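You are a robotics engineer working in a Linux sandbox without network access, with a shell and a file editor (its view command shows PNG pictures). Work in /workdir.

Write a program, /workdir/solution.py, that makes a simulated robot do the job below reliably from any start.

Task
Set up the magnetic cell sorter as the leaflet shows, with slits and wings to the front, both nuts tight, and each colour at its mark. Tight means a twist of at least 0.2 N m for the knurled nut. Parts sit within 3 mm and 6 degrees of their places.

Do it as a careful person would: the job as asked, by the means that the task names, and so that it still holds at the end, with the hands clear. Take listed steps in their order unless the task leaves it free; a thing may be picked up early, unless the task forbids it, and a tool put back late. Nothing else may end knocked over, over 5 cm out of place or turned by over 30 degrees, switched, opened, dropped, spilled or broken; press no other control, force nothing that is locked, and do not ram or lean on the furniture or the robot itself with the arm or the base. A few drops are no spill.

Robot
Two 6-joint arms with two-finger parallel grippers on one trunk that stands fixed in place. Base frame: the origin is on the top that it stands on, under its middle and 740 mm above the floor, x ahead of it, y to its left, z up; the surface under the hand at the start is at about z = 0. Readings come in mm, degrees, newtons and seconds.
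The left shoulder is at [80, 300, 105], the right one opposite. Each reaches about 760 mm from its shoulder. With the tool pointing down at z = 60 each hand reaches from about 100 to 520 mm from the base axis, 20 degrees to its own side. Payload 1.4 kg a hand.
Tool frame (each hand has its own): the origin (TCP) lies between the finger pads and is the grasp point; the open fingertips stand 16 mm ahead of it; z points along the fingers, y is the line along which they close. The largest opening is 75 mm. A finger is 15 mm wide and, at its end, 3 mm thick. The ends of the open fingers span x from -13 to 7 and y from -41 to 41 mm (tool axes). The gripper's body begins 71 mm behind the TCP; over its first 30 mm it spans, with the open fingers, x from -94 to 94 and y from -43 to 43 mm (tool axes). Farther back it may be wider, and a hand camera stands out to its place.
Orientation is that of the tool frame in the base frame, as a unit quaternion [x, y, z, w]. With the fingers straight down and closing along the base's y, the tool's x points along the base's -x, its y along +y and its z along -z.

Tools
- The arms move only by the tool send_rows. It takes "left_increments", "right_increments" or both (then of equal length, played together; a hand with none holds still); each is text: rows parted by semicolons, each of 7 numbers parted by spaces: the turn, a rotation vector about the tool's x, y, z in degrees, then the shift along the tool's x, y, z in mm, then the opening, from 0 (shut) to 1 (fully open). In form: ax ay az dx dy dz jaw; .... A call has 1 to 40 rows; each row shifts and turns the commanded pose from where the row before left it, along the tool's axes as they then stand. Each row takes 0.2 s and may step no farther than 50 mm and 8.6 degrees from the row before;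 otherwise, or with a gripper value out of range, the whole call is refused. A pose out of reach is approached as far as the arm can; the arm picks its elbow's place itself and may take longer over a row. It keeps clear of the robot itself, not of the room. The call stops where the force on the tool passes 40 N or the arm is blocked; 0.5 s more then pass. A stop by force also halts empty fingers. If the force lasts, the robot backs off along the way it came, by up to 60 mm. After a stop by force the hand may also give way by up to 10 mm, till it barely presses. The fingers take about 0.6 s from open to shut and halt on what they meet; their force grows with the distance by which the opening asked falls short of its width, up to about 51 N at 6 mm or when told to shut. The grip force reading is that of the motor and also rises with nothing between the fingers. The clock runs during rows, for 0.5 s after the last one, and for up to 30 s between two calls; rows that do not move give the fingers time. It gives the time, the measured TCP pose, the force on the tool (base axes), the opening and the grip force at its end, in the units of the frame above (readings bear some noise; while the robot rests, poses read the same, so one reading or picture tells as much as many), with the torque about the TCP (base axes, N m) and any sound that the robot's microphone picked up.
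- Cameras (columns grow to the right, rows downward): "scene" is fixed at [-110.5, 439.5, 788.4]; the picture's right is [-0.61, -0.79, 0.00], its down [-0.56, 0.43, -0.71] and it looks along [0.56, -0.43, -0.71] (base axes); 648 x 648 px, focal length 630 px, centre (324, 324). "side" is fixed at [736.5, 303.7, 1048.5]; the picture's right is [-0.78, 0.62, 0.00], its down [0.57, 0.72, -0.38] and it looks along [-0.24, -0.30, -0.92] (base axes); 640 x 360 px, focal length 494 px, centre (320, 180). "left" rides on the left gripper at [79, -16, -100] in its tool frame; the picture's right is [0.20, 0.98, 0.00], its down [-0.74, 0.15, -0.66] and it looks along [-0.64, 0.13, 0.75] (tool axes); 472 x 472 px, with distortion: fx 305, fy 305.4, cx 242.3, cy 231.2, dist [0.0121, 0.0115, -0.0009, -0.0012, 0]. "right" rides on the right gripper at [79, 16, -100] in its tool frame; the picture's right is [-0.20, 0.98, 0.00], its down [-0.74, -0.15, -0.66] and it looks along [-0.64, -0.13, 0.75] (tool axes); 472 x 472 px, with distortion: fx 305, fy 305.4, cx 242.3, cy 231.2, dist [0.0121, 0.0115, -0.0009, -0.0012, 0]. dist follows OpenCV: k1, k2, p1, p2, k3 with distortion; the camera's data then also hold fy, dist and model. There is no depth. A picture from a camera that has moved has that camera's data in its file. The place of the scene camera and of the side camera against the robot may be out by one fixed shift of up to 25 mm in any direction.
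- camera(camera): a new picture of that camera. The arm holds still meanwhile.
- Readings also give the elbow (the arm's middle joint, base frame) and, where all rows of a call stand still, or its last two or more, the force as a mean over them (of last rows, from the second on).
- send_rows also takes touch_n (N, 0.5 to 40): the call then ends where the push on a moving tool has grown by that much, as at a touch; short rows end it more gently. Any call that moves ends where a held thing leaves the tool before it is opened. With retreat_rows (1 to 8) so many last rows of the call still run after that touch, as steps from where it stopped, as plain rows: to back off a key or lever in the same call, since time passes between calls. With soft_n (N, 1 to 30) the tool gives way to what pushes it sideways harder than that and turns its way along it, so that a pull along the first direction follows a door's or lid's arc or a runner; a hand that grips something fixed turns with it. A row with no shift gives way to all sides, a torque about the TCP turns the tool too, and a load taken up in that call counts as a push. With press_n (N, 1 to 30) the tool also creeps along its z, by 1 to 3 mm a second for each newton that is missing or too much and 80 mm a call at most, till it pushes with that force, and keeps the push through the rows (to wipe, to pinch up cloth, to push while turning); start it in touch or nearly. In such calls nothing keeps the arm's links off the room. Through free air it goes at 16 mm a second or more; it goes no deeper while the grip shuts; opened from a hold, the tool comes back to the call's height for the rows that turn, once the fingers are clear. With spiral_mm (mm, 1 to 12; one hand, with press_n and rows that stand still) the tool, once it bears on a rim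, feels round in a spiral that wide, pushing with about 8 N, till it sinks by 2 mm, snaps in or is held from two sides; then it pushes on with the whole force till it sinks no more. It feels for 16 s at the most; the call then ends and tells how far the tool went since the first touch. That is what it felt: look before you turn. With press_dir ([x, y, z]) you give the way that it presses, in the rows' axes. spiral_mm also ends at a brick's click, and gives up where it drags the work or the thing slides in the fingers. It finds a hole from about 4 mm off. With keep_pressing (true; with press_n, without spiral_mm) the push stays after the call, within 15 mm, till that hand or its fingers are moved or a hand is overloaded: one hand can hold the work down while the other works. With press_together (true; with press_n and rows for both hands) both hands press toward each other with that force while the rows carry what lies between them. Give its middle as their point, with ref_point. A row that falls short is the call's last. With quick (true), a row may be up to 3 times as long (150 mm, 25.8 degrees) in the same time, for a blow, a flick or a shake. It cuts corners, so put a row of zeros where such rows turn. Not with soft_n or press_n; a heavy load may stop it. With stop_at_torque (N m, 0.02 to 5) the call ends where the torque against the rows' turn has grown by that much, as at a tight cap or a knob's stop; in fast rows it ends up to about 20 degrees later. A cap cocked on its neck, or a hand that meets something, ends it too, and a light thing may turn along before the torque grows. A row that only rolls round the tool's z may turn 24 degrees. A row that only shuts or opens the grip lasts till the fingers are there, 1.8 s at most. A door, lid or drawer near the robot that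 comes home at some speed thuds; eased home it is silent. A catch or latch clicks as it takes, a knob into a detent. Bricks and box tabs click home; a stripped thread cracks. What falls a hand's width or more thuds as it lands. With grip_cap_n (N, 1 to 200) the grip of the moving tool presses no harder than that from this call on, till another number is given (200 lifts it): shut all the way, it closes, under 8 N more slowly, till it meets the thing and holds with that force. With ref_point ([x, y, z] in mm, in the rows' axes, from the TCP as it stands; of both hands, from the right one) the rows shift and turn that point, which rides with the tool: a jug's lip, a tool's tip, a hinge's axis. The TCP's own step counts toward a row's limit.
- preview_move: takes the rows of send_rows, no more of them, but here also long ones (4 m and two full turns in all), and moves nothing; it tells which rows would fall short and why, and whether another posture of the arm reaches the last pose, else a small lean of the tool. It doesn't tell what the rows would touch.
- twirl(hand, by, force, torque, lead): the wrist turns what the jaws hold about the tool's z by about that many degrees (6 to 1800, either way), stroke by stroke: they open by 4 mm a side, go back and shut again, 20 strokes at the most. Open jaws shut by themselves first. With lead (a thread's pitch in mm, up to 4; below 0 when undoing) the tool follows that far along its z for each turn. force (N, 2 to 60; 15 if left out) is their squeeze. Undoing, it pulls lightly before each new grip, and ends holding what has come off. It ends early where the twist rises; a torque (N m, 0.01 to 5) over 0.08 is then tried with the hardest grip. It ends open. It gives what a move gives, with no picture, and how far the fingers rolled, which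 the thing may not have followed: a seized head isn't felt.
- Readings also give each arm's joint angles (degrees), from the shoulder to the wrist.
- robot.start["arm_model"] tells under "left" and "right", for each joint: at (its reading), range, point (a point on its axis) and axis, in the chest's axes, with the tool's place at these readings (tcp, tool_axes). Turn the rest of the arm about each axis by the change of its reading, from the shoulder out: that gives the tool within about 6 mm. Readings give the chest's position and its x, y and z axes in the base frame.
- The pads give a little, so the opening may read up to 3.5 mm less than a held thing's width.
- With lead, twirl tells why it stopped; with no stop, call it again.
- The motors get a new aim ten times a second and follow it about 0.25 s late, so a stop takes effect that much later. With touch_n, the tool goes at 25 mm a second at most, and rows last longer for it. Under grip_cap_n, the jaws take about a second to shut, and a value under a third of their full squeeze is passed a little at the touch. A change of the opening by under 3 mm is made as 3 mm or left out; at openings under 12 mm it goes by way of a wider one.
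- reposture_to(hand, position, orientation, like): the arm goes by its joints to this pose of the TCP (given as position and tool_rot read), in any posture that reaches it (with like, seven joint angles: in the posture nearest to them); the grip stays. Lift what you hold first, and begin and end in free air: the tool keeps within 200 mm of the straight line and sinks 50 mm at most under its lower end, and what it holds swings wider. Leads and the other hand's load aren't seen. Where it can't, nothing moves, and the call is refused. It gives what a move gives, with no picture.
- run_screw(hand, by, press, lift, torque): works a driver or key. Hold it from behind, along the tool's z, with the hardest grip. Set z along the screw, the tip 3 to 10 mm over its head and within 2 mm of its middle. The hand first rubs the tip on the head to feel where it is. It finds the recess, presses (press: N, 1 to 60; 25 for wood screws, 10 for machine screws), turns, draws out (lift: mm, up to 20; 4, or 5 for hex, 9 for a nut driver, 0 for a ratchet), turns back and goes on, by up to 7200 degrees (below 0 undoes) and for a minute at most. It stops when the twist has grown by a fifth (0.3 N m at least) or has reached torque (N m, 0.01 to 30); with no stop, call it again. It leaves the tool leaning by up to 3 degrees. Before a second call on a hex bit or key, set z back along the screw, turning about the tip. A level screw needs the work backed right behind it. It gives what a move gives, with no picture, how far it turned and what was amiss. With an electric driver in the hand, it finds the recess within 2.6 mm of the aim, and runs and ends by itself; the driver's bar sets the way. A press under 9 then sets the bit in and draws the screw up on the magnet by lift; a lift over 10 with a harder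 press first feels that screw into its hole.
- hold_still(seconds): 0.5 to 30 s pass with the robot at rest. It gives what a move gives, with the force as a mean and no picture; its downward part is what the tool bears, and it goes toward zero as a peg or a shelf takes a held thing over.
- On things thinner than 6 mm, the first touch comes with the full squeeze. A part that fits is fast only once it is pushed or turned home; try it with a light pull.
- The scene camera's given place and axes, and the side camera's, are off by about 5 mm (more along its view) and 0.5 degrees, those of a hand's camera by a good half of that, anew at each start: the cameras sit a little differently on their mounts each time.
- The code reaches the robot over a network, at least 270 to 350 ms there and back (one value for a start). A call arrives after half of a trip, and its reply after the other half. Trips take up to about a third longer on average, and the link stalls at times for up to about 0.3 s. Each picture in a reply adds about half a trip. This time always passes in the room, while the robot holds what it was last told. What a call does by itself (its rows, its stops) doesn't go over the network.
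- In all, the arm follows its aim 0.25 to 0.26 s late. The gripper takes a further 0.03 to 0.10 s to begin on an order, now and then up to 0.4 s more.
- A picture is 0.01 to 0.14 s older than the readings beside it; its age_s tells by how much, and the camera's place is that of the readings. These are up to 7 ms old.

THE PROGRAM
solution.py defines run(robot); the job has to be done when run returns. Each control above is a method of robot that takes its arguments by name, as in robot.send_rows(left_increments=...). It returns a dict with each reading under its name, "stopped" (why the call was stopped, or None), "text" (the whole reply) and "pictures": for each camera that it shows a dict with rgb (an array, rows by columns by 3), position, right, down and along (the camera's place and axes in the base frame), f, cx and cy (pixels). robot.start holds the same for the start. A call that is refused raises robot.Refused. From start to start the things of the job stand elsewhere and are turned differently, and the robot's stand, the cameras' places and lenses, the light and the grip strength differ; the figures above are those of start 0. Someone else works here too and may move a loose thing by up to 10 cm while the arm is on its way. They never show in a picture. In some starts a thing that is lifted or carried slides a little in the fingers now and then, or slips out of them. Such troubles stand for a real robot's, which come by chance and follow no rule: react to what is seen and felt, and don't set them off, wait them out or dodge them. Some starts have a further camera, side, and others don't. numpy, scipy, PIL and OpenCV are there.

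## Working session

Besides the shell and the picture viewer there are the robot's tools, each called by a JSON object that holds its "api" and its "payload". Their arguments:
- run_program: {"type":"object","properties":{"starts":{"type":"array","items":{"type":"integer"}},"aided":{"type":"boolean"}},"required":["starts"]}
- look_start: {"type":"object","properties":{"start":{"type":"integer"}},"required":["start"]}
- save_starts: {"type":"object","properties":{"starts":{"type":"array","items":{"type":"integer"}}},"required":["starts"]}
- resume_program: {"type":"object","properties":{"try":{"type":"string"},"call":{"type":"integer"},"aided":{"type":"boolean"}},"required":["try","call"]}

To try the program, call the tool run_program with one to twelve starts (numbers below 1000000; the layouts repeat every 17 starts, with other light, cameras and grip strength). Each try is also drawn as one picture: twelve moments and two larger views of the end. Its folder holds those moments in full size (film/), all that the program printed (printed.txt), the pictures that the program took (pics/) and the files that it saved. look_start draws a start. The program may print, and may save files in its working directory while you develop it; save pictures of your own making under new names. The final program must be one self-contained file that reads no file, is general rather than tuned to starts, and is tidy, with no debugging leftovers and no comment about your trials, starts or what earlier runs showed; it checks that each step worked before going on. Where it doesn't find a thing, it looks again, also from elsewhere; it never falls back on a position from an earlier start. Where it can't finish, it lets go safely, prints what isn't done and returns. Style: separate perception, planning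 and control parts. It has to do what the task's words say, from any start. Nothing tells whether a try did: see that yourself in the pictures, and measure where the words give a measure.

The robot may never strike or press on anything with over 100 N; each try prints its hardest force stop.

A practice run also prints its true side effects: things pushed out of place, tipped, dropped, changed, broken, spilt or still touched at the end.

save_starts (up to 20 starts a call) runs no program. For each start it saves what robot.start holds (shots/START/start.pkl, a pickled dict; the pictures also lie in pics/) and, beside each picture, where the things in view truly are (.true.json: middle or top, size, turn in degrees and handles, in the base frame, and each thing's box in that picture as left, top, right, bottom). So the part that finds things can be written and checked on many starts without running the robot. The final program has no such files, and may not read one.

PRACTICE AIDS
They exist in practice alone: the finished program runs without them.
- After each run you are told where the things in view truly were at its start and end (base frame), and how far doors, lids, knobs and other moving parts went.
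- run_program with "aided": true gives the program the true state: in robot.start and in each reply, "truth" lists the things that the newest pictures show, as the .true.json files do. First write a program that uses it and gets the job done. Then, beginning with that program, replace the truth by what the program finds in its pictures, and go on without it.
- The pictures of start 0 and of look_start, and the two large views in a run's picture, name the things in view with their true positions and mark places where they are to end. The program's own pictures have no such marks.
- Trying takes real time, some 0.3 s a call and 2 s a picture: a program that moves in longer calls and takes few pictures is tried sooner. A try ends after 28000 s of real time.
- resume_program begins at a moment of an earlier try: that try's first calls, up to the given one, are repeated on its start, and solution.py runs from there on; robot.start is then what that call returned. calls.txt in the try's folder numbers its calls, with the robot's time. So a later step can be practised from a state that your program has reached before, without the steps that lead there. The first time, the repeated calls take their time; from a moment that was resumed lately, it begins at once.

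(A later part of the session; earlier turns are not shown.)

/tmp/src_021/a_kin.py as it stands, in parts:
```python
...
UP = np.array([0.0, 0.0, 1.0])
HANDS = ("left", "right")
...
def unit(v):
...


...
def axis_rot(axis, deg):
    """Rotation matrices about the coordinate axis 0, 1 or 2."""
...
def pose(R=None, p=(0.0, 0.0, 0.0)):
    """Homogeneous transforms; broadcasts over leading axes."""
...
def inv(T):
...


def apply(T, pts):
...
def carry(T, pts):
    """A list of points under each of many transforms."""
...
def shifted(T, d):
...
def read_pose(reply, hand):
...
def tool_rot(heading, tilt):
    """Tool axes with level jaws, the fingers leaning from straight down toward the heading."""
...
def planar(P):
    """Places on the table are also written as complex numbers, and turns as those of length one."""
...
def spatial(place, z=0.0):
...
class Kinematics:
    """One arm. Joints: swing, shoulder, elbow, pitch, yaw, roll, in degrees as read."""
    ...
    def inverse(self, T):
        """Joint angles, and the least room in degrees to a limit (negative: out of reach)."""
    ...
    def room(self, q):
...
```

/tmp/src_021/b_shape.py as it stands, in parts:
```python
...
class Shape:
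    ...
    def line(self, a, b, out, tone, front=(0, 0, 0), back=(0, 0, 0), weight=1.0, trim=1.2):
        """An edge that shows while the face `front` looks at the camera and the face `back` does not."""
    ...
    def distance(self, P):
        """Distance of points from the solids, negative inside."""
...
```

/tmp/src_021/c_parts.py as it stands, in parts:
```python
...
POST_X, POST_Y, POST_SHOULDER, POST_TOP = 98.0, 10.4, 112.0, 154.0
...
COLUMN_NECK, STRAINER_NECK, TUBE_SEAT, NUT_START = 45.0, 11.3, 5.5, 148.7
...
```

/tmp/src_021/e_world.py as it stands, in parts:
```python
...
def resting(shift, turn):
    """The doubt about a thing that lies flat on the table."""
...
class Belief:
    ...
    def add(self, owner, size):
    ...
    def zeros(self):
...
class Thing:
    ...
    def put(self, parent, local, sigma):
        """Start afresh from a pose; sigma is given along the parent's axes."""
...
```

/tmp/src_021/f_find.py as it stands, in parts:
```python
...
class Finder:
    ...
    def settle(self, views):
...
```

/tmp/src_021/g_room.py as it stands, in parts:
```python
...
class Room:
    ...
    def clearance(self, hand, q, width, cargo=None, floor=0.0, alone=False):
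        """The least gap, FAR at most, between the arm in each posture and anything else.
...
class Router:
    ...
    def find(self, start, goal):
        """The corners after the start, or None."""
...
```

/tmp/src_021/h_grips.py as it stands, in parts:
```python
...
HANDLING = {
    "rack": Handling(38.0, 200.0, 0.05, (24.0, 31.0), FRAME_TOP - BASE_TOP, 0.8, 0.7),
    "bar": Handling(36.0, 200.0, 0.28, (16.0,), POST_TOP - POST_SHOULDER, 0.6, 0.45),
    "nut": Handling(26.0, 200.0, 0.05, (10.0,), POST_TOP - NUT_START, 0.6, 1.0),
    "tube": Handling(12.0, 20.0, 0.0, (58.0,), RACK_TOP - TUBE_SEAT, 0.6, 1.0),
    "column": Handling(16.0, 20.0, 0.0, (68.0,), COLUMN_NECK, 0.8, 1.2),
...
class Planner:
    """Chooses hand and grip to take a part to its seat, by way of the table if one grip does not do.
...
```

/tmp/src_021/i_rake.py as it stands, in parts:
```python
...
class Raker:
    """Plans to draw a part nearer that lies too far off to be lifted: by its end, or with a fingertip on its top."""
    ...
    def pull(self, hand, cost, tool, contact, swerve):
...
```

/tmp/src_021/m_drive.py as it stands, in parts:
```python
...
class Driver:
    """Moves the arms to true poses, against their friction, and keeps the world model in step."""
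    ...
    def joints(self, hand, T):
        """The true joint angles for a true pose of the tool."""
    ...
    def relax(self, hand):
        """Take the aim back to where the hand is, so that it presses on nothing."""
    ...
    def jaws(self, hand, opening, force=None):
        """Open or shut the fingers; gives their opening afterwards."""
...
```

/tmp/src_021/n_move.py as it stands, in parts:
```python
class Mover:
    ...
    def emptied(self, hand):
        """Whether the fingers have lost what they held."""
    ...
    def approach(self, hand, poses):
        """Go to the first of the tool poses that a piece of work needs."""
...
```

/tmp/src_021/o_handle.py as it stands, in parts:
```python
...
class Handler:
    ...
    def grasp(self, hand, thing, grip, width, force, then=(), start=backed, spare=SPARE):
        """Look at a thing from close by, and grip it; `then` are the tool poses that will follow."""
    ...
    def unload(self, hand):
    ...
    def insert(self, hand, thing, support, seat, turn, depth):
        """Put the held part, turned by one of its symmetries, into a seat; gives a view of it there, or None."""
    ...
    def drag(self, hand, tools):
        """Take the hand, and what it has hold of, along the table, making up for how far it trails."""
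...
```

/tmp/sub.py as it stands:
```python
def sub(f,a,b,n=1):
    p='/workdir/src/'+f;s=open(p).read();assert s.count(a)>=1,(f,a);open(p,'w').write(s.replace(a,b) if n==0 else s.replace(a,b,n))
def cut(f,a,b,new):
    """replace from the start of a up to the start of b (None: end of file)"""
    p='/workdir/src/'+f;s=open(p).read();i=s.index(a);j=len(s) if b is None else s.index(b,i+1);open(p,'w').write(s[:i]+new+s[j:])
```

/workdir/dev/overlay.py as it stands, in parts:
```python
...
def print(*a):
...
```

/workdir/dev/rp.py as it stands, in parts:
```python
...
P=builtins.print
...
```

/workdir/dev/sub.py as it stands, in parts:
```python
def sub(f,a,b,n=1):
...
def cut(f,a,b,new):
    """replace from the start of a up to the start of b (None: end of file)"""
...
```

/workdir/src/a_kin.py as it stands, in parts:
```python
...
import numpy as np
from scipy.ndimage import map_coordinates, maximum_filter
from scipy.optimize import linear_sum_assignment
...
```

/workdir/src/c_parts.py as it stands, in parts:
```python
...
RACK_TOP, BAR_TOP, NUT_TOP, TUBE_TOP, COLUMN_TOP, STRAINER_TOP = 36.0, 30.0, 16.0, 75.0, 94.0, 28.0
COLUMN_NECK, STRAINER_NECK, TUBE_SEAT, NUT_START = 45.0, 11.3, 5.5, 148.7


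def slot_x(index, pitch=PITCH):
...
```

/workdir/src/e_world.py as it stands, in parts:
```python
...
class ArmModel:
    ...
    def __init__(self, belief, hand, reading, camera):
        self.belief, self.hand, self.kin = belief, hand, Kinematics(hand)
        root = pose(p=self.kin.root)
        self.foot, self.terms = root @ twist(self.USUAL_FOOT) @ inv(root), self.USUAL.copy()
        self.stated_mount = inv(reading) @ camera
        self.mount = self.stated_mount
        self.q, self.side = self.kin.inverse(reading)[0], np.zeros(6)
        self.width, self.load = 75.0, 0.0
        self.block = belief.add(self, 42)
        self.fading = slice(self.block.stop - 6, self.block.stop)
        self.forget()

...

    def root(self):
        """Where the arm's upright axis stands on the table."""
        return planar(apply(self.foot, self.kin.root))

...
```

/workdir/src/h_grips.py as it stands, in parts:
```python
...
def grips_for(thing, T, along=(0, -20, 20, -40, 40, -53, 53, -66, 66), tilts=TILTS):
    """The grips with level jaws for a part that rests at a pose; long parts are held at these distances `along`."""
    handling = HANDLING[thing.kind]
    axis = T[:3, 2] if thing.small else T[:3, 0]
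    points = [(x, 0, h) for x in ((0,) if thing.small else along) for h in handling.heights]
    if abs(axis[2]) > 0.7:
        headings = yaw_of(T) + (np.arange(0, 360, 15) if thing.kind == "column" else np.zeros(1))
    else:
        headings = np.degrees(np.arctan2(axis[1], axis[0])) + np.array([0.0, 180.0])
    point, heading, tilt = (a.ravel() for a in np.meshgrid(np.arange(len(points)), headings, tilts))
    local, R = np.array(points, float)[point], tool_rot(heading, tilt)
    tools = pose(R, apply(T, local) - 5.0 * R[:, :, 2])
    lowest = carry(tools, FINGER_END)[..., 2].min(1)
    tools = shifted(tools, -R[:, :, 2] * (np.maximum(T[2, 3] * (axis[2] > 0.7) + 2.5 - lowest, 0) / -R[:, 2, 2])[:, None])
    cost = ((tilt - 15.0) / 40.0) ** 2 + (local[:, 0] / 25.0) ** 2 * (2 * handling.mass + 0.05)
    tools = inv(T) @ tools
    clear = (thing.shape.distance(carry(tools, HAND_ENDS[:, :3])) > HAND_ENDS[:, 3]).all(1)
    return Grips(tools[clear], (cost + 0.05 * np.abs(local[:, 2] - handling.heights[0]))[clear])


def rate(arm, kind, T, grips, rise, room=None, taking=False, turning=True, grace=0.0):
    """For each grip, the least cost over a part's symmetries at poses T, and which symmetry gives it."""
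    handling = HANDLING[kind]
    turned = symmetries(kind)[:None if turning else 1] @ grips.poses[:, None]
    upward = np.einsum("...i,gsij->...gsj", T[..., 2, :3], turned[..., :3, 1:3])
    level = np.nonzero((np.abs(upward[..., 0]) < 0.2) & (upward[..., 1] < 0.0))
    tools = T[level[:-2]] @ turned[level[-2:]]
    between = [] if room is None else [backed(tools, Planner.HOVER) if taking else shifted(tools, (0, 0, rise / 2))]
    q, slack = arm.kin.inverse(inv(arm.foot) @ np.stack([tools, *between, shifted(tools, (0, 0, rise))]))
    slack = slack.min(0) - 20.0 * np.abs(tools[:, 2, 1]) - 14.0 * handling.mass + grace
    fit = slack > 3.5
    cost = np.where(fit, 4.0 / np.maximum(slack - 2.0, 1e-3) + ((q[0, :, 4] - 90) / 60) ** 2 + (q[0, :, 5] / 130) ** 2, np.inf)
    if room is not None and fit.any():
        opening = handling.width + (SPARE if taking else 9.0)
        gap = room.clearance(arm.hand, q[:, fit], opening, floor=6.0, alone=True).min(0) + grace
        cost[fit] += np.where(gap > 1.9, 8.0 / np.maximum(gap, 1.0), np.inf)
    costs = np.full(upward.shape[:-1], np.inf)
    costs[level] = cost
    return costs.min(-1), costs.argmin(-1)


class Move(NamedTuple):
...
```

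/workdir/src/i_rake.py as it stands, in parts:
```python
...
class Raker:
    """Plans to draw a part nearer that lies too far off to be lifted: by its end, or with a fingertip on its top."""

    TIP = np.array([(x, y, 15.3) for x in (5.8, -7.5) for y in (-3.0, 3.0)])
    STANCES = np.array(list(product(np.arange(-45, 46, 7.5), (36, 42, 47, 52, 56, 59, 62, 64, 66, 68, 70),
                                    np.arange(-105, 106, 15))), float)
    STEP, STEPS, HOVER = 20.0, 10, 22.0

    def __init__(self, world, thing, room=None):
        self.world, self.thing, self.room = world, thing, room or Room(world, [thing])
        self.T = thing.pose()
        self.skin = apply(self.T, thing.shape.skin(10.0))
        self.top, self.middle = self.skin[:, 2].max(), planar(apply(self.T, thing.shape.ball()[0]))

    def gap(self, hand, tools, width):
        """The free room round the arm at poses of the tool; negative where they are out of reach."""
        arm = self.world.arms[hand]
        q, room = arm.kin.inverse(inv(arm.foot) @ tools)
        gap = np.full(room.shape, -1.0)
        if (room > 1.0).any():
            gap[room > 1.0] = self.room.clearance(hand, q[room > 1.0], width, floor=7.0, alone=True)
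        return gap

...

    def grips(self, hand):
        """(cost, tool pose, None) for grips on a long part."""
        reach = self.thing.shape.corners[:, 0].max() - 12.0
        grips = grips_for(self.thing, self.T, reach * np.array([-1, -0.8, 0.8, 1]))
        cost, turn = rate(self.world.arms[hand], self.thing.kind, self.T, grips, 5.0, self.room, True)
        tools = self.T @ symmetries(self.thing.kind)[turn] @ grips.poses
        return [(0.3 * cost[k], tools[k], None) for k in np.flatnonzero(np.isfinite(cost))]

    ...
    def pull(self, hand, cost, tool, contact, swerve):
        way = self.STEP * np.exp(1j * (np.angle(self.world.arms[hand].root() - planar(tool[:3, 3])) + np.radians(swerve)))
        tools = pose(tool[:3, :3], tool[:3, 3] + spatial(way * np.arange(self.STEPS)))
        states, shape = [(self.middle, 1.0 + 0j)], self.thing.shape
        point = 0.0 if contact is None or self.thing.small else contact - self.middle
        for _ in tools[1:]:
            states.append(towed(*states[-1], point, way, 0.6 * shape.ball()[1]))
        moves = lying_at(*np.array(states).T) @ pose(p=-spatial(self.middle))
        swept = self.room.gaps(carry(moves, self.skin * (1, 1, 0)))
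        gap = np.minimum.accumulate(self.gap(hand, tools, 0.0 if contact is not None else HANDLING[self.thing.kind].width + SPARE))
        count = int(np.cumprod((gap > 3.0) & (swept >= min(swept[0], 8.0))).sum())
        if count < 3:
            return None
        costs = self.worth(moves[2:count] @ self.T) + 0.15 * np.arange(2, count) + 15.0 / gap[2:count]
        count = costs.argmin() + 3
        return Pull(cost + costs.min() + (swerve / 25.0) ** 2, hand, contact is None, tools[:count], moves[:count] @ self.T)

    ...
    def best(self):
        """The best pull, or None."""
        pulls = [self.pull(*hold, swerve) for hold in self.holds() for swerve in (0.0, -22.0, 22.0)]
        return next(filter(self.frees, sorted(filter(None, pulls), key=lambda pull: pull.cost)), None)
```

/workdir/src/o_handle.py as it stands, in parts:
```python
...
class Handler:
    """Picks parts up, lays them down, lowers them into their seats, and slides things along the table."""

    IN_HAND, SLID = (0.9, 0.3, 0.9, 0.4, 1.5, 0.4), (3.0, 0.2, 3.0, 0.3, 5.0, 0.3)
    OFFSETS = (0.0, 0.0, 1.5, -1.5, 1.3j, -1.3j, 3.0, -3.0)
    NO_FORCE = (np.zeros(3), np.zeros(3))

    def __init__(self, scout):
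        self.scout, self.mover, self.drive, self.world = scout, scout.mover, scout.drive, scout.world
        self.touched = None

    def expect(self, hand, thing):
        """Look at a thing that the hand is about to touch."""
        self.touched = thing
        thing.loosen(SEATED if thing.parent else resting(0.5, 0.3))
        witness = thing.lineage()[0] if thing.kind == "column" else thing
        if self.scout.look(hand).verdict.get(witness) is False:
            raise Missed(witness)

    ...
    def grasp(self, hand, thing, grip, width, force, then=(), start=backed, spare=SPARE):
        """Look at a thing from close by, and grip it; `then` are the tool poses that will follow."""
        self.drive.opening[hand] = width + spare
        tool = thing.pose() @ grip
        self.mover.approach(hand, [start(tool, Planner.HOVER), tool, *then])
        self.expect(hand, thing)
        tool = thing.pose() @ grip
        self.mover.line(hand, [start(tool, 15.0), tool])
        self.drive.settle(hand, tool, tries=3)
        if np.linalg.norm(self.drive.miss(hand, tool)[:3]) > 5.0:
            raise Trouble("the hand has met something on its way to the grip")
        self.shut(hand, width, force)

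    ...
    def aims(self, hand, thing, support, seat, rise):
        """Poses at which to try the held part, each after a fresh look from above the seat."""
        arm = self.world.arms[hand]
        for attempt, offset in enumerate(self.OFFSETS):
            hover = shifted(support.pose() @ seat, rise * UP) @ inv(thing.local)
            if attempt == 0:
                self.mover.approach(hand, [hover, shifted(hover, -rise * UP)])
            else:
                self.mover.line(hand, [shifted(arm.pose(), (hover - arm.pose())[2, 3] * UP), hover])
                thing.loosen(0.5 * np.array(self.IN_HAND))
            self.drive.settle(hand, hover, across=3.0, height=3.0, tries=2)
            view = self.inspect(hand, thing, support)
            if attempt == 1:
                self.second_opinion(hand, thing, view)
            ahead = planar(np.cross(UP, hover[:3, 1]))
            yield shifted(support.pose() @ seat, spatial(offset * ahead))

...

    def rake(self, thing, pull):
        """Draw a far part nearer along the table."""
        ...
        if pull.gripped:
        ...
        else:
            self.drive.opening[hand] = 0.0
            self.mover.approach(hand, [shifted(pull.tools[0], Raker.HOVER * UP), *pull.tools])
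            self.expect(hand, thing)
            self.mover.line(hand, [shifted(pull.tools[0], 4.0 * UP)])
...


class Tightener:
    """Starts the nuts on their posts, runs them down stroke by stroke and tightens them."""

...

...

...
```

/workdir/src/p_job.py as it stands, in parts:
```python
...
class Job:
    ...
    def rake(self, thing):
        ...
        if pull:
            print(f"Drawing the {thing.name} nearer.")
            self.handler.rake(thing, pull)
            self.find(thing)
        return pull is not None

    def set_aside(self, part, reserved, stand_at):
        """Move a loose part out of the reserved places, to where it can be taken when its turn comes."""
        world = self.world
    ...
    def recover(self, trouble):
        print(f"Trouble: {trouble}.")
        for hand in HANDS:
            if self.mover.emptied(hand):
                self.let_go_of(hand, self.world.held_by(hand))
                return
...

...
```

```bash
cd /workdir && export OMP_NUM_THREADS=1 && sed -i "s#'src/#'#g" /tmp/e1.py && python /tmp/e1.py && cat dev/dry.py dev/sub.py
```

```text
"""kinematic dry run of the job logic on mapped layouts: python dev/dry.py 0 1 2"""
exec(open('/workdir/dev/off.py').read())
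class FakeRobot:
    class Refused(Exception): pass
class FakeDriver(Driver):
    def __init__(s,w):
        s.world,s.robot=w,FakeRobot();s.lost={h:False for h in HANDS};s.opening={h:75. for h in HANDS};s.force={};s.sag={h:np.zeros(6) for h in HANDS}
        s.reply={h+'_torque':(0,0,.6) for h in HANDS};s.aim={h:np.eye(4) for h in HANDS};s.time=0;s.minroom=99
    def follow(s,h,corners,pace=42,**k):
        a=s.world.arms[h];C=np.vstack([a.true_joints(),corners]);s.time+=1.2+.2*np.linalg.norm(np.diff(a.kin.forward(C)[:,:3,3],axis=0),axis=1).sum()/pace
        r=a.kin.room(C[1:]).min()
        if r<0: print('   !! room %.1f'%r)
        a.q=a.reading_for(C[-1]);a.q=a.q+C[-1]-a.true_joints()
        if not s.world.held_by(h) and s.opening[h]>0: a.width=s.opening[h]
    def learn_sag(s,h): pass
    def settle(s,*a,**k): s.time+=3;return True
    def relax(s,h): s.time+=1
    def jaws(s,h,o,f=None): s.opening[h]=o;s.world.arms[h].width=o;s.time+=2;return o
def fake_look(s,cam):
    v=type('V',(),{})();v.verdict={t:True for t in s.world.things};v.T=s.world.cameras[cam].camera()[0];s.drive.time+=.5;return v
def fake_shut(s,h,width,force): s.drive.opening[h]=0;s.world.arms[h].width=width
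def fake_locate(s,t,near=None,guesses=()): n=len(next(s.tour(t.middle())));return True
_swing=Tightener.swing
def fake_swing(s,h,place,grip,a,b,pace=42):
    _swing(s,h,place,grip,a,b,pace);n=s.handler.touched
    if n.parent is s.world.stand and b<a: n.local=shifted(n.local,-UP*(a-b)/360*1.25)
_tight=Tightener.tighten
def fake_tighten(s,n,seat):
    b=best_stroke(s.world,n);print('   stroke',b[0],b[2]-b[3],'tilt %.0f'%np.degrees(np.arccos(-b[1][2,2])));_tight(s,n,seat)
_pick=Handler.pick
def fake_pick(s,h,t,g):
    T=t.pose()@g;print('   ',h,t.middle()[:2].round(),'tilt %.0f'%np.degrees(np.arccos(np.clip(-T[2,2],-1,1))));_pick(s,h,t,g)
Scout.look,Handler.shut,Scout.locate,Tightener.swing,Tightener.tighten,Handler.pick=fake_look,fake_shut,fake_locate,fake_swing,fake_tighten,fake_pick
_travel=Mover.travel
def fake_travel(s,h,q):
    ok=_travel(s,h,q)
    if not ok:
        w=s.world;R=Room(w);a=w.arms[h];wd=max(a.width,s.drive.opening[h]);c=s.cargo(h)
        print('   no way',h,a.true_joints().round(),q.round(),'other',w.arms[other_than(h)].q.round(),'gaps %.1f %.1f'%(R.clearance(h,a.true_joints(),wd,c),R.clearance(h,q,wd,c)),'\n     from',why(w,R,h,a.true_joints(),wd),'\n     to',why(w,R,h,q,wd))
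        cv2.imwrite('/tmp/noway.png',plan_img(w))
    return ok
Mover.travel=fake_travel
def dry(s,w=None):
    w=w or mapped(s)
    for t in w.things: t.origin=None
    for a in w.arms.values(): a.width=75.
    job=Job.__new__(Job);W,D=World,Driver
    globals().update(World=lambda st:w,Driver=type('D',(),dict(__new__=lambda c,r,w:FakeDriver(w),SLOW=12.,CREEP=4.,FAST=42.)))
    job.__init__(type('R',(),dict(start=None))());globals().update(World=W,Driver=D)
    ims=[plan_img(w)];t0=time.time();_f=job.fetch
    def fetch(slot):
        if len(ims)==1: ims.append(plan_img(w))
        _f(slot)
    job.fetch=fetch;job.work();job.finish();print('== layout',s,'robot time %.0f'%job.drive.time,'cpu %.0f'%(time.time()-t0));return ims
if __name__=='__main__':
    for s in sys.argv[1:]:
        ims=dry(int(s));cv2.imwrite(f'/tmp/dry{s}.png',np.hstack(ims))
def sub(f,a,b,n=1):
    p='/workdir/src/'+f.replace('.py','')+'.py';s=open(p).read();assert s.count(a)>=1,(f,a);open(p,'w').write(s.replace(a,b) if n==0 else s.replace(a,b,n))
def cut(f,a,b,new):
    """replace from the start of a up to the start of b (None: end of file)"""
    p='/workdir/src/'+f.replace('.py','')+'.py';s=open(p).read();i=s.index(a);j=len(s) if b is None else s.index(b,i+1);open(p,'w').write(s[:i]+new+s[j:])
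```

```bash
cd /workdir && export OMP_NUM_THREADS=1 && cat > /tmp/e2.py <<'E'
import sys; sys.path.insert(0,'dev')
from sub import sub,cut
# --- tabu
sub('e_world','''        self.width, self.load = 75.0, 0.0
        self.block = belief.add(self, 42)''','''        self.width, self.load, self.mishaps = 75.0, 0.0, np.zeros((0, 4, 4))
        self.block = belief.add(self, 42)''')
sub('e_world','''    def root(self):
        """Where the arm's upright axis stands on the table."""''','''    def shyness(self, tools):
        """A cost for poses of the tool that are like those at which something has gone wrong."""
        apart = (tools[..., None, :3, :] - self.mishaps[:, :3]) / (0.4, 0.4, 0.4, 30.0)
        return 6.0 * np.exp(-np.square(apart).sum((-1, -2))).sum(-1)

    def root(self):
        """Where the arm's upright axis stands on the table."""''')
sub('h_grips','''    cost = np.where(fit, 4.0 / np.maximum(slack - 2.0, 1e-3) + ((q[0, :, 4] - 90) / 60) ** 2 + (q[0, :, 5] / 130) ** 2, np.inf)
''','''    cost = (np.where(fit, 4.0 / np.maximum(slack - 2.0, 1e-3), np.inf) + ((q[0, :, 4] - 90) / 60) ** 2 + (q[0, :, 5] / 130) ** 2
            + (np.maximum(48.0 - q[0, :, 2], 0.0) / 12.0) ** 2 + arm.shyness(tools))
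''')
sub('h_grips','''    costs[level] = cost
''','''    costs[level] = cost
    if kind == "nut" and T[..., 2, 3].min() > POST_SHOULDER:
        costs = maximum_filter1d(costs, 3, mode="wrap")     # on its post, a nut must be free to turn some way
''')
sub('a_kin','import map_coordinates, maximum_filter','import map_coordinates, maximum_filter, maximum_filter1d')
# --- columns
sub('h_grips','(np.arange(0, 360, 15) if thing.kind == "column" else np.zeros(1))','(np.arange(0, 360, COLUMN_FACET) if thing.kind == "column" else np.zeros(1))')
sub('c_parts','''COLUMN_NECK, STRAINER_NECK, TUBE_SEAT, NUT_START = 45.0, 11.3, 5.5, 148.7
''','''COLUMN_NECK, STRAINER_NECK, TUBE_SEAT, NUT_START = 45.0, 11.3, 5.5, 148.7
COLUMN_FACET = 36.0         # a column's barrel has ten flats; one pair faces its front and back
''')
# --- raker
cut('i_rake','    def gap(self, hand, tools, width):','    def grips(self, hand):','''    def reach(self, hand, tools):
        """The joint angles for poses of the tool, and whether the arm can stretch that far."""
        arm = self.world.arms[hand]
        q = arm.kin.inverse(inv(arm.foot) @ tools)[0]
        return q, arm.kin.room(q + arm.kin.STRETCH) > 1.5

    def gap(self, hand, tools, width):
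        """The free room round the arm at poses of the tool; negative where they are out of reach."""
        q, fit = self.reach(hand, tools)
        gap = np.full(fit.shape, -1.0)
        if fit.any():
            gap[fit] = self.room.clearance(hand, q[fit], width, floor=7.0, alone=True)
        return gap

    def touches(self, hand, spot):
        """(cost, tool pose, point of contact) for the shut fingers laid over the part's far edge, or as near that as they get."""
        arm = self.world.arms[hand]
        outward = np.exp(1j * np.angle(spot - arm.root()))
        swerve, tilt, roll = self.STANCES[::1 if self.thing.small else 4].T
        R = tool_rot(np.angle(outward, deg=True) + swerve, tilt) @ axis_rot(2, roll)
        corners = carry(pose(R), self.TIP)
        weight = np.exp(corners[..., 2:].min(1, keepdims=True) - corners[..., 2:])
        tip = (weight * corners).sum(1) / weight.sum(1)
        ahead = outward * np.exp(1j * np.radians(swerve))[:, None]
        along = np.arange(0.0, 250.0, 2.0)
        inside = self.thing.shape.distance(apply(inv(self.T), spatial(spot + along * ahead, 0.7 * self.top))) < 1.0
        edge = (along * inside).max(1)
        along = edge[:, None] + np.arange(self.OVERHANG, -(12.0 if self.thing.small else 24.0), -2.0)
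        tools = pose(R[:, None], spatial(spot + along * ahead, self.top) - tip[:, None])
        q, reach = self.reach(hand, tools)
        fit = np.flatnonzero(reach.any(1))
        farthest = fit, reach.argmax(1)[fit]
        tools, q, short = tools[farthest], q[farthest], edge[fit] + self.OVERHANG - along[farthest]
        contact = spot + np.minimum(along[farthest], edge[fit]) * ahead[fit, 0]
        gap = np.minimum(self.gap(hand, tools, 0.0), self.gap(hand, shifted(tools, (0, 0, self.HOVER)), 0.0))
        cost = (0.3 * np.minimum(short, 18.0) + 0.04 * tilt[fit] + ((q[:, 4] - 90.0) / 25.0) ** 2
                + 0.06 * np.maximum(42.0 - q[:, 2], 0.0) + np.abs(np.sin(np.radians(2 * roll[fit]))) + arm.shyness(tools))
        return [(cost[k] + 25.0 / gap[k], tools[k], contact[k]) for k in np.flatnonzero(gap > 4.0)]

''')
sub('i_rake','STEP, STEPS, HOVER = 20.0, 10, 22.0','STEP, STEPS, HOVER, OVERHANG = 20.0, 10, 22.0, 7.0')
sub('i_rake','''        way = self.STEP * np.exp(1j * (np.angle(self.world.arms[hand].root() - planar(tool[:3, 3])) + np.radians(swerve)))
''','''        back = self.world.arms[hand].root() - planar(tool[:3, 3]) if contact is None else -planar(tool[:3, 2])
        way = self.STEP * np.exp(1j * (np.angle(back) + np.radians(swerve)))
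''')
sub('i_rake','for swerve in (0.0, -22.0, 22.0)]','for swerve in (0.0, -18.0, 18.0)]')
sub('i_rake','(swerve / 25.0) ** 2, hand','(swerve / 15.0) ** 2, hand')
# --- handler
cut('o_handle','    def rake(self, thing, pull):','class Tightener','''    def scrape(self, hand, thing, pull):
        """Lay the shut fingers over a part, press on it, and draw them along the table."""
        drive, arm = self.drive, self.world.arms[hand]
        drive.opening[hand] = 0.0
        self.mover.approach(hand, [shifted(pull.tools[0], Raker.HOVER * UP), *pull.tools])
        self.expect(hand, thing, pull.tools[0])
        moved = (thing.pose() - pull.track[0])[:3, 3] * (1, 1, 0)
        tools = next((T for T in (shifted(pull.tools, share * moved) for share in (1.0, 0.5))
                      if arm.kin.room(drive.joints(hand, T[0]) + arm.kin.STRETCH) > 0.0), pull.tools)
        self.mover.line(hand, [shifted(tools[0], 5.0 * UP)])
        drive.settle(hand, shifted(tools[0], 5.0 * UP), self.FINGERTIP, 2.0, 4.0, 3.0, 3)
        self.mover.line(hand, [shifted(tools[0], -5.0 * UP)], Driver.CREEP)
        push = 2.0 + 14.0 * HANDLING[thing.kind].mass
        drive.force[hand], arm.load = (-push * UP, self.FINGERTIP), -push / 9.81
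        drive.relax(hand)
        drive.force[hand] = push * (0.5 * unit((tools[1] - tools[0])[:3, 3]) - UP), self.FINGERTIP
        self.mover.line(hand, tools[1:], 10.0)
        self.unload(hand)

    def rake(self, thing, pull):
        """Draw a far part nearer along the table."""
        hand, handling = pull.hand, HANDLING[thing.kind]
        if pull.gripped:
            grips = inv(pull.track[0]) @ pull.tools
            self.grasp(hand, thing, grips[0], handling.width, handling.force, pull.tools)
            self.drag(hand, thing.pose() @ grips)
            self.unload(hand)
            self.drive.jaws(hand, handling.width + 14.0)
        else:
            self.scrape(hand, thing, pull)
        thing.put(None, pull.track[-1], resting(12.0, 7.0))
        self.mover.line(hand, [shifted(self.world.arms[hand].pose(), 45.0 * UP)])


''')
sub('o_handle','''    NO_FORCE = (np.zeros(3), np.zeros(3))
''','''    NO_FORCE, FINGERTIP = (np.zeros(3), np.zeros(3)), np.array([0.0, 0.0, 15.0])
''')
sub('o_handle','''        self.touched = None

    def expect(self, hand, thing):
        """Look at a thing that the hand is about to touch."""
        self.touched = thing
''','''        self.touched = self.attempt = None

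    def blame(self):
        """Keep in mind that the last pose at which a hand went to work has not served."""
        if self.attempt is not None:
            arm, tool = self.attempt
            arm.mishaps, self.attempt = np.concatenate([arm.mishaps, tool[None]]), None

    def expect(self, hand, thing, tool):
        """Look at a thing that the hand is about to touch at a pose."""
        self.touched, self.attempt = thing, (self.world.arms[hand], tool)
''')
sub('o_handle','''        self.mover.approach(hand, [start(tool, Planner.HOVER), tool, *then])
        self.expect(hand, thing)''','''        self.attempt = self.world.arms[hand], tool
        self.mover.approach(hand, [start(tool, Planner.HOVER), tool, *then])
        self.expect(hand, thing)''')
sub('o_handle','''        drive.opening[hand] = 0.0
        self.mover.approach(hand, [shifted(pull.tools[0], Raker.HOVER * UP), *pull.tools])
        self.expect(hand, thing, pull.tools[0])''','''        drive.opening[hand], self.attempt = 0.0, (arm, pull.tools[0])
        self.mover.approach(hand, [shifted(pull.tools[0], Raker.HOVER * UP), *pull.tools])
        self.expect(hand, thing)''')
sub('o_handle','''    def expect(self, hand, thing, tool):
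        """Look at a thing that the hand is about to touch at a pose."""
        self.touched, self.attempt = thing, (self.world.arms[hand], tool)
''','''    def expect(self, hand, thing):
        """Look at a thing that the hand is about to touch."""
        self.touched = thing
''')
sub('o_handle','''            if attempt == 0:
                self.mover.approach''','''            if attempt == 0:
                self.attempt = arm, shifted(hover, -rise * UP)
                self.mover.approach''')
sub('p_job','''            self.handler.rake(thing, pull)
            self.find(thing)
''','''            self.handler.rake(thing, pull)
            self.find(thing)
            start, end, now = (planar(T[:3, 3]) for T in (pull.track[0], pull.track[-1], thing.pose()))
            if abs(now - start) < 0.3 * abs(end - start):
                self.handler.blame()
''')
sub('p_job','''        print(f"Trouble: {trouble}.")
        for hand in HANDS:
            if self.mover.emptied(hand):''','''        print(f"Trouble: {trouble}.")
        self.handler.blame()
        for hand in HANDS:
            if self.mover.emptied(hand):''')
E
python /tmp/e2.py && cat dev/off.py | head -40
```

```text
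exec(open('/workdir/dev/common.py').read())
_draw=draw
exec(open('/workdir/dev/kit.py').read())
draw=_draw
exec(open('/workdir/dev/plan.py').read())
def mapped(s):
    w=U_(open(f'/workdir/dev/cache/w{s}.pkl','rb')).load()
    for t in w.things: t.seated,t.misses=False,0
    return w
def why(w,R,h,q,width):
    a=w.arms[h];balls,TT=a.kin.spheres(q);balls=apply(a.foot,balls);pts,gi=hand_points(h,int(width));P=carry(a.foot@TT,pts);r=a.kin.RADII;o=w.arms[other_than(h)];th=apply(o.foot,o.kin.spheres(o.true_joints())[0])[:2]
    g=R.gaps(P[...,None,:],gi[:,None]);k=np.unravel_index(g.argmin(),g.shape)
    return 'hand %.1f at %s/%s limb %.1f floor %.1f other %.1f own %.1f fence %.1f'%(g.min(),pts[k[-1]].round(),P[k].round(),R.gaps(balls[...,2:17,:],r[2:17],slice(5,None)).min(),P[...,2].min(),R.between(balls,r,th,r[:2]).min(),R.between(balls[...,13:,:],r[13:],balls[...,:6,:],r[:6]).min(),22-((balls[...,:2]@R.fence[:,:2].T+R.fence[:,2]).max(-1)+r).max())
```

```bash
cd /workdir && export OMP_NUM_THREADS=1 && grep -n "Trouble\|not where" runs/021_start*/log.txt | cut -c1-150 | sed 's/runs.021_//;s/.log.txt//' | awk -F: '{c[$1]++; if(c[$1]<=9) print}' | head -90
```

```text
start1:86:[245 465s] >> Trouble: the green tube does not go into its seat.
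start1:138:[383 695s] >> Trouble: the bar is not where it was expected.
start1:147:[393 711s] >> Trouble: the bar is not where it was expected.
start1:156:[403 728s] >> Trouble: the bar is not where it was expected.
start1:165:[413 744s] >> Trouble: the bar is not where it was expected.
start1:174:[423 760s] >> Trouble: the bar is not where it was expected.
start1:204:[492 872s] >> Trouble: the fingers met 0 mm in place of 26 mm.
start1:266:[700 1278s] >> Trouble: the hand has met something on its way to the grip.
start1:283:[744 1352s] >> Trouble: the fingers met 0 mm in place of 26 mm.
start10:5:[34 84s] >> Trouble: the nut is not where it was expected.
start10:23:[61 138s] >> Trouble: the nut is not where it was expected.
start10:32:[72 161s] >> Trouble: the nut is not where it was expected.
start10:49:[98 215s] >> Trouble: the nut is not where it was expected.
start10:249:[650 1223s] >> Trouble: the nut is not where it was expected.
start10:258:[660 1242s] >> Trouble: the nut is not where it was expected.
start10:267:[670 1263s] >> Trouble: the nut is not where it was expected.
start10:276:[680 1283s] >> Trouble: the nut is not where it was expected.
start10:285:[690 1303s] >> Trouble: the nut is not where it was expected.
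start11:6:[38 90s] >> Trouble: stopped in row 11 (left hand): the force on the tool passed its limit at 40 N (the readings are from a
start11:79:[175 372s] >> Trouble: the rack is not where it was expected.
start11:148:[373 684s] >> Trouble: stopped in row 6 (right hand): the arm was blocked; the commanded pose is now the measured one.
start11:236:[683 1212s] >> Trouble: the hand has met something on its way to the grip.
start11:333:[1039 1872s] >> Trouble: the column does not go into its seat.
start11:376:[1215 2135s] >> Trouble: the column does not go into its seat.
start11:396:[1295 2259s] >> Trouble: the column does not go into its holder.
start11:417:[1394 2404s] >> Trouble: the column does not go into its seat.
start11:444:[1512 2585s] >> Trouble: the column does not go into its seat.
start12:36:[95 207s] >> Trouble: out of reach.
start12:121:[277 498s] >> Trouble: the hand has met something on its way to the grip.
start12:294:[908 1648s] >> Trouble: the column does not go into its seat.
start12:315:[977 1748s] >> Trouble: the column does not go into its holder.
start12:347:[1082 1928s] >> Trouble: the column does not go into its seat.
start12:367:[1170 2069s] >> Trouble: the column does not go into its holder.
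start12:387:[1244 2187s] >> Trouble: the column does not go into its seat.
start12:417:[1373 2388s] >> Trouble: the column does not go into its seat.
start12:438:[1463 2533s] >> Trouble: the column does not go into its holder.
start14:221:[729 1358s] >> Trouble: the column does not go into its seat.
start14:242:[801 1472s] >> Trouble: the column does not go into its holder.
start14:261:[874 1587s] >> Trouble: the column does not go into its seat.
start14:283:[963 1720s] >> Trouble: the column does not go into its holder.
start14:302:[1031 1829s] >> Trouble: the column does not go into its seat.
start14:324:[1107 1942s] >> Trouble: the column does not go into its holder.
start14:343:[1173 2050s] >> Trouble: the column does not go into its seat.
start14:364:[1240 2158s] >> Trouble: the column does not go into its holder.
start14:403:[1382 2376s] >> Trouble: the column does not go into its holder.
start15:14:[50 122s] >> Trouble: stopped in row 10 (left hand): the force on the tool passed its limit at 40 N (the readings are from
start15:47:[106 237s] >> Trouble: stopped in row 4 (right hand): the held thing left the tool; the commanded pose is now the measured
start15:88:[230 444s] >> Trouble: the hand has met something on its way to the grip.
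start15:233:[755 1453s] >> Trouble: the column does not go into its seat.
start15:252:[829 1572s] >> Trouble: the column does not go into its holder.
start15:270:[910 1699s] >> Trouble: the column does not go into its seat.
start15:290:[982 1816s] >> Trouble: the column does not go into its holder.
start15:308:[1061 1940s] >> Trouble: the column does not go into its seat.
start15:327:[1131 2053s] >> Trouble: the column does not go into its holder.
start2:95:[263 485s] >> Trouble: the bar is not where it was expected.
start2:104:[273 504s] >> Trouble: the bar is not where it was expected.
start3:59:[133 309s] >> Trouble: out of reach.
start3:69:[147 338s] >> Trouble: out of reach.
start3:79:[161 367s] >> Trouble: out of reach.
start3:90:[175 396s] >> Trouble: out of reach.
start3:100:[189 425s] >> Trouble: out of reach.
start3:110:[203 454s] >> Trouble: out of reach.
start3:120:[217 484s] >> Trouble: out of reach.
start3:130:[231 513s] >> Trouble: out of reach.
start5:242:[468 955s] >> Trouble: the nut is not where it was expected.
start5:251:[479 976s] >> Trouble: the nut is not where it was expected.
start5:277:[524 1066s] >> Trouble: stopped in row 5 (right hand): the force on the tool passed its limit at 40 N (the readings are fr
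start5:590:[1089 2137s] >> Trouble: the nut is not where it was expected.
start5:599:[1102 2168s] >> Trouble: the nut is not where it was expected.
start5:608:[1115 2201s] >> Trouble: the nut is not where it was expected.
start5:620:[1134 2249s] >> Trouble: the nut is not where it was expected.
start5:638:[1160 2310s] >> Trouble: the stand is not where it was expected.
start5:659:[1189 2378s] >> Giving up: the stand is not where it was expected.
start7:24:[70 158s] >> Trouble: the rack is not where it was expected.
start7:43:[100 222s] >> Trouble: the rack is not where it was expected.
start7:62:[130 284s] >> Trouble: the rack is not where it was expected.
start7:81:[160 347s] >> Trouble: the rack is not where it was expected.
start7:100:[190 411s] >> Trouble: the rack is not where it was expected.
start7:119:[220 473s] >> Trouble: the rack is not where it was expected.
start7:138:[250 536s] >> Trouble: the rack is not where it was expected.
start7:157:[280 598s] >> Trouble: the rack is not where it was expected.
start7:176:[310 662s] >> Giving up: the rack is not where it was expected.
start8:20:[64 149s] >> Trouble: out of reach.
start8:126:[324 609s] >> Trouble: the nut does not go into its seat.
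start8:135:[341 632s] >> Trouble: the nut does not go into its seat.
start8:152:[372 684s] >> Trouble: the nut does not go into its seat.
start8:163:[393 713s] >> Trouble: the nut does not go into its seat.
start8:174:[414 741s] >> Trouble: the nut does not go into its seat.
start8:183:[433 768s] >> Trouble: the nut does not go into its seat.
start8:194:[454 797s] >> Trouble: the nut does not go into its seat.
```

```bash
cd /workdir && sed -n 1,9p runs/021_start11/log.txt | cut -c1-220; echo; sed -n 140,151p runs/021_start11/log.txt | cut -c1-220; echo; sed -n 8,16p runs/021_start15/log.txt | cut -c1-220; echo;  sed -n 40,50p runs/021_start15/log.txt | cut -c1-220; echo; sed -n 270,279p runs/021_start5/log.txt | cut -c1-220; echo; sed -n 17,44p runs/021_start7/log.txt | cut -c1-200
```

```text
[32 63s] survey: unknown [] stand err(-2 2 0) yaw 0 rack err(-3 2 -0) yaw 180 bar err(-3 2 -0) yaw 0 lying []
[32 63s] >> Drawing the rack nearer.
[32 63s]  rake left rack tip tilt 47 (726 72) 111 -> (636 132) 167
[34 82s]   look left seen 1 missed [] | rack True err(-2 2 0) yaw 180 stand None err(-2 2 0) yaw 0
[38 90s] STOP stopped in row 11 (left hand): the force on the tool passed its limit at 40 N (the readings are from after the stop); the commanded pose is now the measured one
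[38 90s] >> Trouble: stopped in row 11 (left hand): the force on the tool passed its limit at 40 N (the readings are from after the stop); the commanded pose is now the measured one.
[42 94s]   look scene seen 19 missed [] | rack True err(2 -0 -0) yaw 178 stand True err(-2 2 0) yaw 0
[43 94s]   look side seen 19 missed ['green tube'] | rack True err(1 1 -0) yaw 178 stand True err(-2 2 0) yaw 0
[46 98s]   look left seen 5 missed [] | rack True err(-3 2 -0) yaw -180 stand None err(-2 2 0) yaw 0

[357 655s]   look right seen 16 missed [] | bar True err(0 -2 -0) yaw 0 stand True err(-1 0 0) yaw 1
[362 663s]   shut 35.9
[367 672s]   unsettled (14.7 11.4 11.5 3.0 -4.1 0.0)
[368 672s]   look right seen 3 missed [] | bar True err(-3 -1 -1) yaw 0 TILT 6 stand True err(-1 0 0) yaw 1 (10.3 0.2 22.7)
[371 677s] STOP stopped in row 1 (right hand): the arm was blocked; the commanded pose is now the measured one
[371 677s]   unsettled (24.0 18.2 14.1 4.6 -5.7 0.3)
[372 681s]   lower False (18.9 3.5 34.6 0.6 -4.0 -0.2) F (-9 -5 -6) q (38 26 65 58 96 11)
[373 684s] STOP stopped in row 6 (right hand): the arm was blocked; the commanded pose is now the measured one
[373 684s] >> Trouble: stopped in row 6 (right hand): the arm was blocked; the commanded pose is now the measured one.
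[378 691s]   unsettled (-2.3 -2.9 -1.4 -0.5 0.5 -0.1)
[379 691s]   look right seen 1 missed ['bar'] | bar False err(-3 -1 -0) yaw 1 stand None err(-1 0 0) yaw 1 (10.3 0.2 22.7)
[388 701s]   unsettled (-1.2 -2.2 -4.4 -0.4 0.3 -0.0)

[45 107s]   look left seen 1 missed ['bar'] | bar False err(-38 20 0) yaw -29 stand None err(2 -2 0) yaw -0
[45 107s]  locate bar True (728 -12 0) yaw -168 up 1.00 err(3 -2 0) yaw -0
[45 107s] >> Drawing the bar nearer.
[45 107s]  rake left bar tip tilt 47 (728 -12) -168 -> (672 18) 156
[47 115s]   look left seen 4 missed [] | bar True err(2 -2 0) yaw -0 stand None err(3 -2 0) yaw -0
[50 122s] STOP stopped in row 10 (left hand): the force on the tool passed its limit at 40 N (the readings are from after the stop); the commanded pose is now the measured one
[50 122s] >> Trouble: stopped in row 10 (left hand): the force on the tool passed its limit at 40 N (the readings are from after the stop); the commanded pose is now the measured one.
[54 127s]   look scene seen 17 missed ['leaflet'] | bar None err(8 -3 0) yaw 3 stand True err(3 -2 0) yaw -0
[55 127s]   look side seen 16 missed ['leaflet'] | bar None err(8 -2 0) yaw 3 stand True err(3 -2 0) yaw -0

[93 204s]  locate rack True (495 119 -0) yaw 94 up 1.00 err(2 -1 -0) yaw -0
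[93 204s] >> Moving the stand.
[93 204s]  tow right (98+10.4j) (401 -70) 179 -> (429 -28) 148
[93 204s]  grasp right stand (401 -70 77) tilt 28 grip (98 10 98) q (40 -3 115 41 82 -15)
[96 218s]   look right seen 13 missed [] | stand True err(3 -2 0) yaw -0
[101 225s]   shut 13.8
[105 236s] STOP stopped in row 4 (right hand): the held thing left the tool; the commanded pose is now the measured one
[106 237s] >> Trouble: stopped in row 4 (right hand): the held thing left the tool; the commanded pose is now the measured one.
[110 242s]   look scene seen 18 missed ['stand'] | stand False err(99 19 0) yaw 2
[111 242s]   look side seen 20 missed ['stand'] | stand False err(99 19 0) yaw 2
[114 247s]   look right seen 4 missed [] | stand None err(99 19 0) yaw 2

[515 1045s]   look right seen 3 missed [] | nut True err(-1 2 -0) TILT 90 stand None err(1 2 0) yaw -0 (741.1 -141.5 12.4)
[517 1052s]   look right seen 2 missed [] | nut True err(-1 2 -0) TILT 90 stand None err(1 2 0) yaw -0 (741.2 -141.4 12.4)
[517 1052s]  locate nut True (741 -141 12) yaw 172 up 0.03 err(-1 2 -0) TILT 90
[517 1052s] >> Drawing the nut nearer.
[517 1052s]  rake right nut tip tilt 59 (741 -141) 172 -> (663 -160) 172
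[519 1058s]   look right seen 2 missed [] | nut True err(-1 2 -0) TILT 90 stand None err(1 2 0) yaw -0 (741.0 -141.4 12.4)
[524 1066s] STOP stopped in row 5 (right hand): the force on the tool passed its limit at 40 N (the readings are from after the stop); the commanded pose is now the measured one
[524 1066s] >> Trouble: stopped in row 5 (right hand): the force on the tool passed its limit at 40 N (the readings are from after the stop); the commanded pose is now the measured one.
[528 1071s]   look scene seen 20 missed [] | nut None err(-2 -2 -1) TILT 90 stand True err(1 2 0) yaw -0 (741.0 -141.4 12.4)
[529 1071s]   look side seen 13 missed ['green tube', 'blue tube'] | nut True err(-2 -2 -1) TILT 90 stand True err(1 2 0) yaw -0 (741.4 -141.3 12.4)

[65 144s]   look left seen 15 missed [] | rack None err(-86 28 -0) yaw -107 stand True err(2 3 -0) yaw 0
[67 151s]   look scene seen 20 missed ['rack'] | rack False err(-86 28 -0) yaw -107 stand True err(2 3 -0) yaw 0
[68 151s]   look side seen 20 missed ['rack'] | rack False err(-86 28 -0) yaw -107 stand True err(2 3 -0) yaw 0
[68 151s]  locate rack True (730 102 -0) yaw 68 up 1.00 err(2 5 -0) yaw -179
[68 151s] >> Drawing the rack nearer.
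[68 151s]  rake left rack tip tilt 52 (730 102) 68 -> (639 125) 141
[70 158s]   look left seen 0 missed ['rack'] | rack False err(2 5 -0) yaw -179 stand None err(2 3 -0) yaw 1
[70 158s] >> Trouble: the rack is not where it was expected.
[74 164s]   look scene seen 21 missed [] | rack True err(1 4 -0) yaw -179 stand True err(2 3 -0) yaw 1
[75 164s]   look side seen 21 missed [] | rack True err(1 4 -0) yaw -179 stand True err(2 3 -0) yaw 1
[77 167s]   look left seen 0 missed ['rack'] | rack False err(1 4 -0) yaw -179 stand None err(2 3 -0) yaw 1
[79 174s]   look left seen 0 missed ['rack', 'nut', 'nut'] | rack False err(1 4 -0) yaw -179 stand None err(2 3 -0) yaw 1
[81 177s]   look left seen 0 missed ['rack', 'nut', 'nut', 'leaflet'] | rack False err(1 4 -0) yaw -179 stand None err(2 4 -0) yaw 1
[83 185s]   look left seen 0 missed ['rack'] | rack False err(1 4 -0) yaw -179 stand None err(2 4 -0) yaw 1
[85 189s]   look left seen 0 missed ['rack', 'nut'] | rack False err(1 4 -0) yaw -179 stand None err(2 4 -0) yaw 1
[87 194s]   look left seen 14 missed [] | rack True err(1 5 -0) yaw -179 stand True err(2 3 -0) yaw 1
[89 197s]   look left seen 13 missed [] | rack None err(1 5 -0) yaw -179 stand True err(2 3 -0) yaw 1
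[91 202s]   look left seen 15 missed [] | rack True err(1 5 -0) yaw -179 stand True err(2 3 -0) yaw 1
[93 206s]   look left seen 11 missed [] | rack True err(1 5 -0) yaw -179 stand True err(2 3 -0) yaw 1
[95 210s]   look left seen 16 missed [] | rack None err(1 5 -0) yaw -179 stand True err(2 3 -0) yaw 1
[97 216s]   look scene seen 21 missed [] | rack True err(1 5 -0) yaw -179 stand True err(2 3 -0) yaw 1
[98 216s]   look side seen 21 missed [] | rack True err(1 5 -0) yaw -179 stand True err(2 3 -0) yaw 1
[98 216s]  locate rack True (729 102 -0) yaw 68 up 1.00 err(1 5 -0) yaw -179
[98 216s] >> Drawing the rack nearer.
[98 216s]  rake left rack tip tilt 52 (729 102) 68 -> (638 125) 141
[100 222s]   look left seen 0 missed ['rack'] | rack False err(1 5 -0) yaw -179 stand None err(2 3 -0) yaw 1
[100 222s] >> Trouble: the rack is not where it was expected.
[104 227s]   look scene seen 21 missed [] | rack True err(1 4 -0) yaw -179 stand True err(2 3 -0) yaw 1
```

```bash
cd /workdir && export OMP_NUM_THREADS=1 && cat > /tmp/a2.py <<'E'
exec(open('/workdir/dev/rp.py').read())
for run,n in (('021_start11',38),('021_start15',50),('021_start5',524),('021_start15',105)):
    L=R(run);h='left' if 'left_increments' in L[n][1] else 'right'
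    for k in range(n-3,n+1):
        r=L[k][2]
        if h+'_position' in r: P(run,k,L[k][0],len(L[k][1].get(h+'_increments','').split(';')),'t',r['time_s'],'q',np.array(r[h+'_joint angles'])[[0,1,3,4,5,6]],'F',r[h+'_wrist_force'],r[h+'_position'])
rows=[]
for d in glob.glob('runs/02[01]_start*'):
    L=R(os.path.basename(d))
    for k,e in L.items():
        r=e[2]
        for h in HANDS:
            if h+'_increments' in e[1] and h+'_position' in r:
                q=Kinematics(h).inverse(read_pose(r,h))[0];rows.append((q[2],np.linalg.norm(r[h+'_wrist_force'])))
rows=np.array(rows)
for a,b in ((0,20),(20,24),(24,28),(28,32),(32,36),(36,42),(42,50),(50,70),(70,200)):
    m=(rows[:,0]>=a)&(rows[:,0]<b)
    if m.any(): P(a,b,m.sum(),np.percentile(rows[m,1],[50,90,100]))
E
python /tmp/a2.py 2>&1 | cut -c1-200
```

```text
021_start11 35 send_rows 5 t 84.2 q [ 17.3  58.2  50.9  20.5  85.2 -92.8] F [1.3, -0.6, 1.3] [722.3, 124.8, 67.5]
021_start11 36 send_rows 1 t 85.2 q [ 17.3  58.   50.7  20.9  85.3 -92.2] F [-8.2, 2.5, -2.5] [721.9, 125.4, 69.4]
021_start11 37 send_rows 5 t 87.0 q [ 17.2  57.9  51.4  21.4  85.  -92.3] F [8.7, -1.7, 5.0] [718.6, 126.4, 64.1]
021_start11 38 send_rows 17 t 89.9 q [ 17.6  42.   85.3   6.8  85.6 -92.5] F [-2.1, 0.3, 0.4] [645.0, 147.0, 32.3]
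021_start15 48 send_rows 5 t 117.8 q [ 33.4  61.2  46.8  25.1  88.7 -90.2] F [8.2, -6.0, 0.5] [648.8, -40.4, 48.9]
021_start15 49 send_rows 5 t 119.7 q [ 33.5  61.4  46.7  27.1  88.5 -90.1] F [-3.3, 3.2, 5.1] [643.4, -38.8, 40.8]
021_start15 50 send_rows 12 t 122.5 q [ 31.1  45.4  80.4  11.8  86.3 -92. ] F [0.0, 0.2, -0.8] [596.6, 14.5, 18.0]
021_start5 521 send_rows 1 t 1061.8 q [ 17.9  69.   33.   21.5 107.   -9.3] F [5.7, 1.9, 0.3] [731.2, -142.3, 44.3]
021_start5 522 send_rows 1 t 1063.0 q [ 17.9  69.5  32.6  20.8 107.2  -9. ] F [-10.7, -3.2, 0.5] [733.4, -141.2, 42.1]
021_start5 523 send_rows 4 t 1064.7 q [ 17.9  70.7  29.8  25.1 106.8  -9. ] F [-3.6, -2.1, 2.5] [727.2, -141.9, 36.6]
021_start5 524 send_rows 10 t 1066.5 q [ 17.9  62.5  47.2  16.1 107.   -8.9] F [0.2, 0.8, -1.7] [711.3, -147.1, 29.4]
021_start15 102 send_rows 20 t 230.4 q [ 49.1  14.7  92.2  62.3 103.5  20.7] F [-7.3, -16.8, 10.8] [302.5, -56.5, 103.4]
021_start15 103 send_rows 4 t 232.1 q [ 53.2  34.5  63.9  75.1 100.   25.4] F [-13.1, -13.5, 4.2] [313.1, 21.0, 102.0]
021_start15 104 send_rows 4 t 233.8 q [52.3 38.6 58.5 73.3 94.5 24.1] F [-15.1, -10.4, 2.9] [322.5, 47.6, 96.0]
021_start15 105 send_rows 4 t 235.8 q [47.  38.  62.  54.9 97.8 20.9] F [0.5, -0.9, 0.3] [405.2, 60.4, 93.6]
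0 20 4 [2.93 5.26 6.22]
20 24 11 [3.4  7.95 8.12]
24 28 28 [ 6.08 11.96 13.42]
28 32 90 [ 6.56 12.68 17.23]
32 36 192 [ 6.19 12.92 15.26]
36 42 604 [ 5.15 10.6  19.12]
42 50 1070 [ 5.27 10.38 21.42]
50 70 2685 [ 4.53  8.91 23.66]
70 200 7096 [ 3.    6.04 27.22]
```

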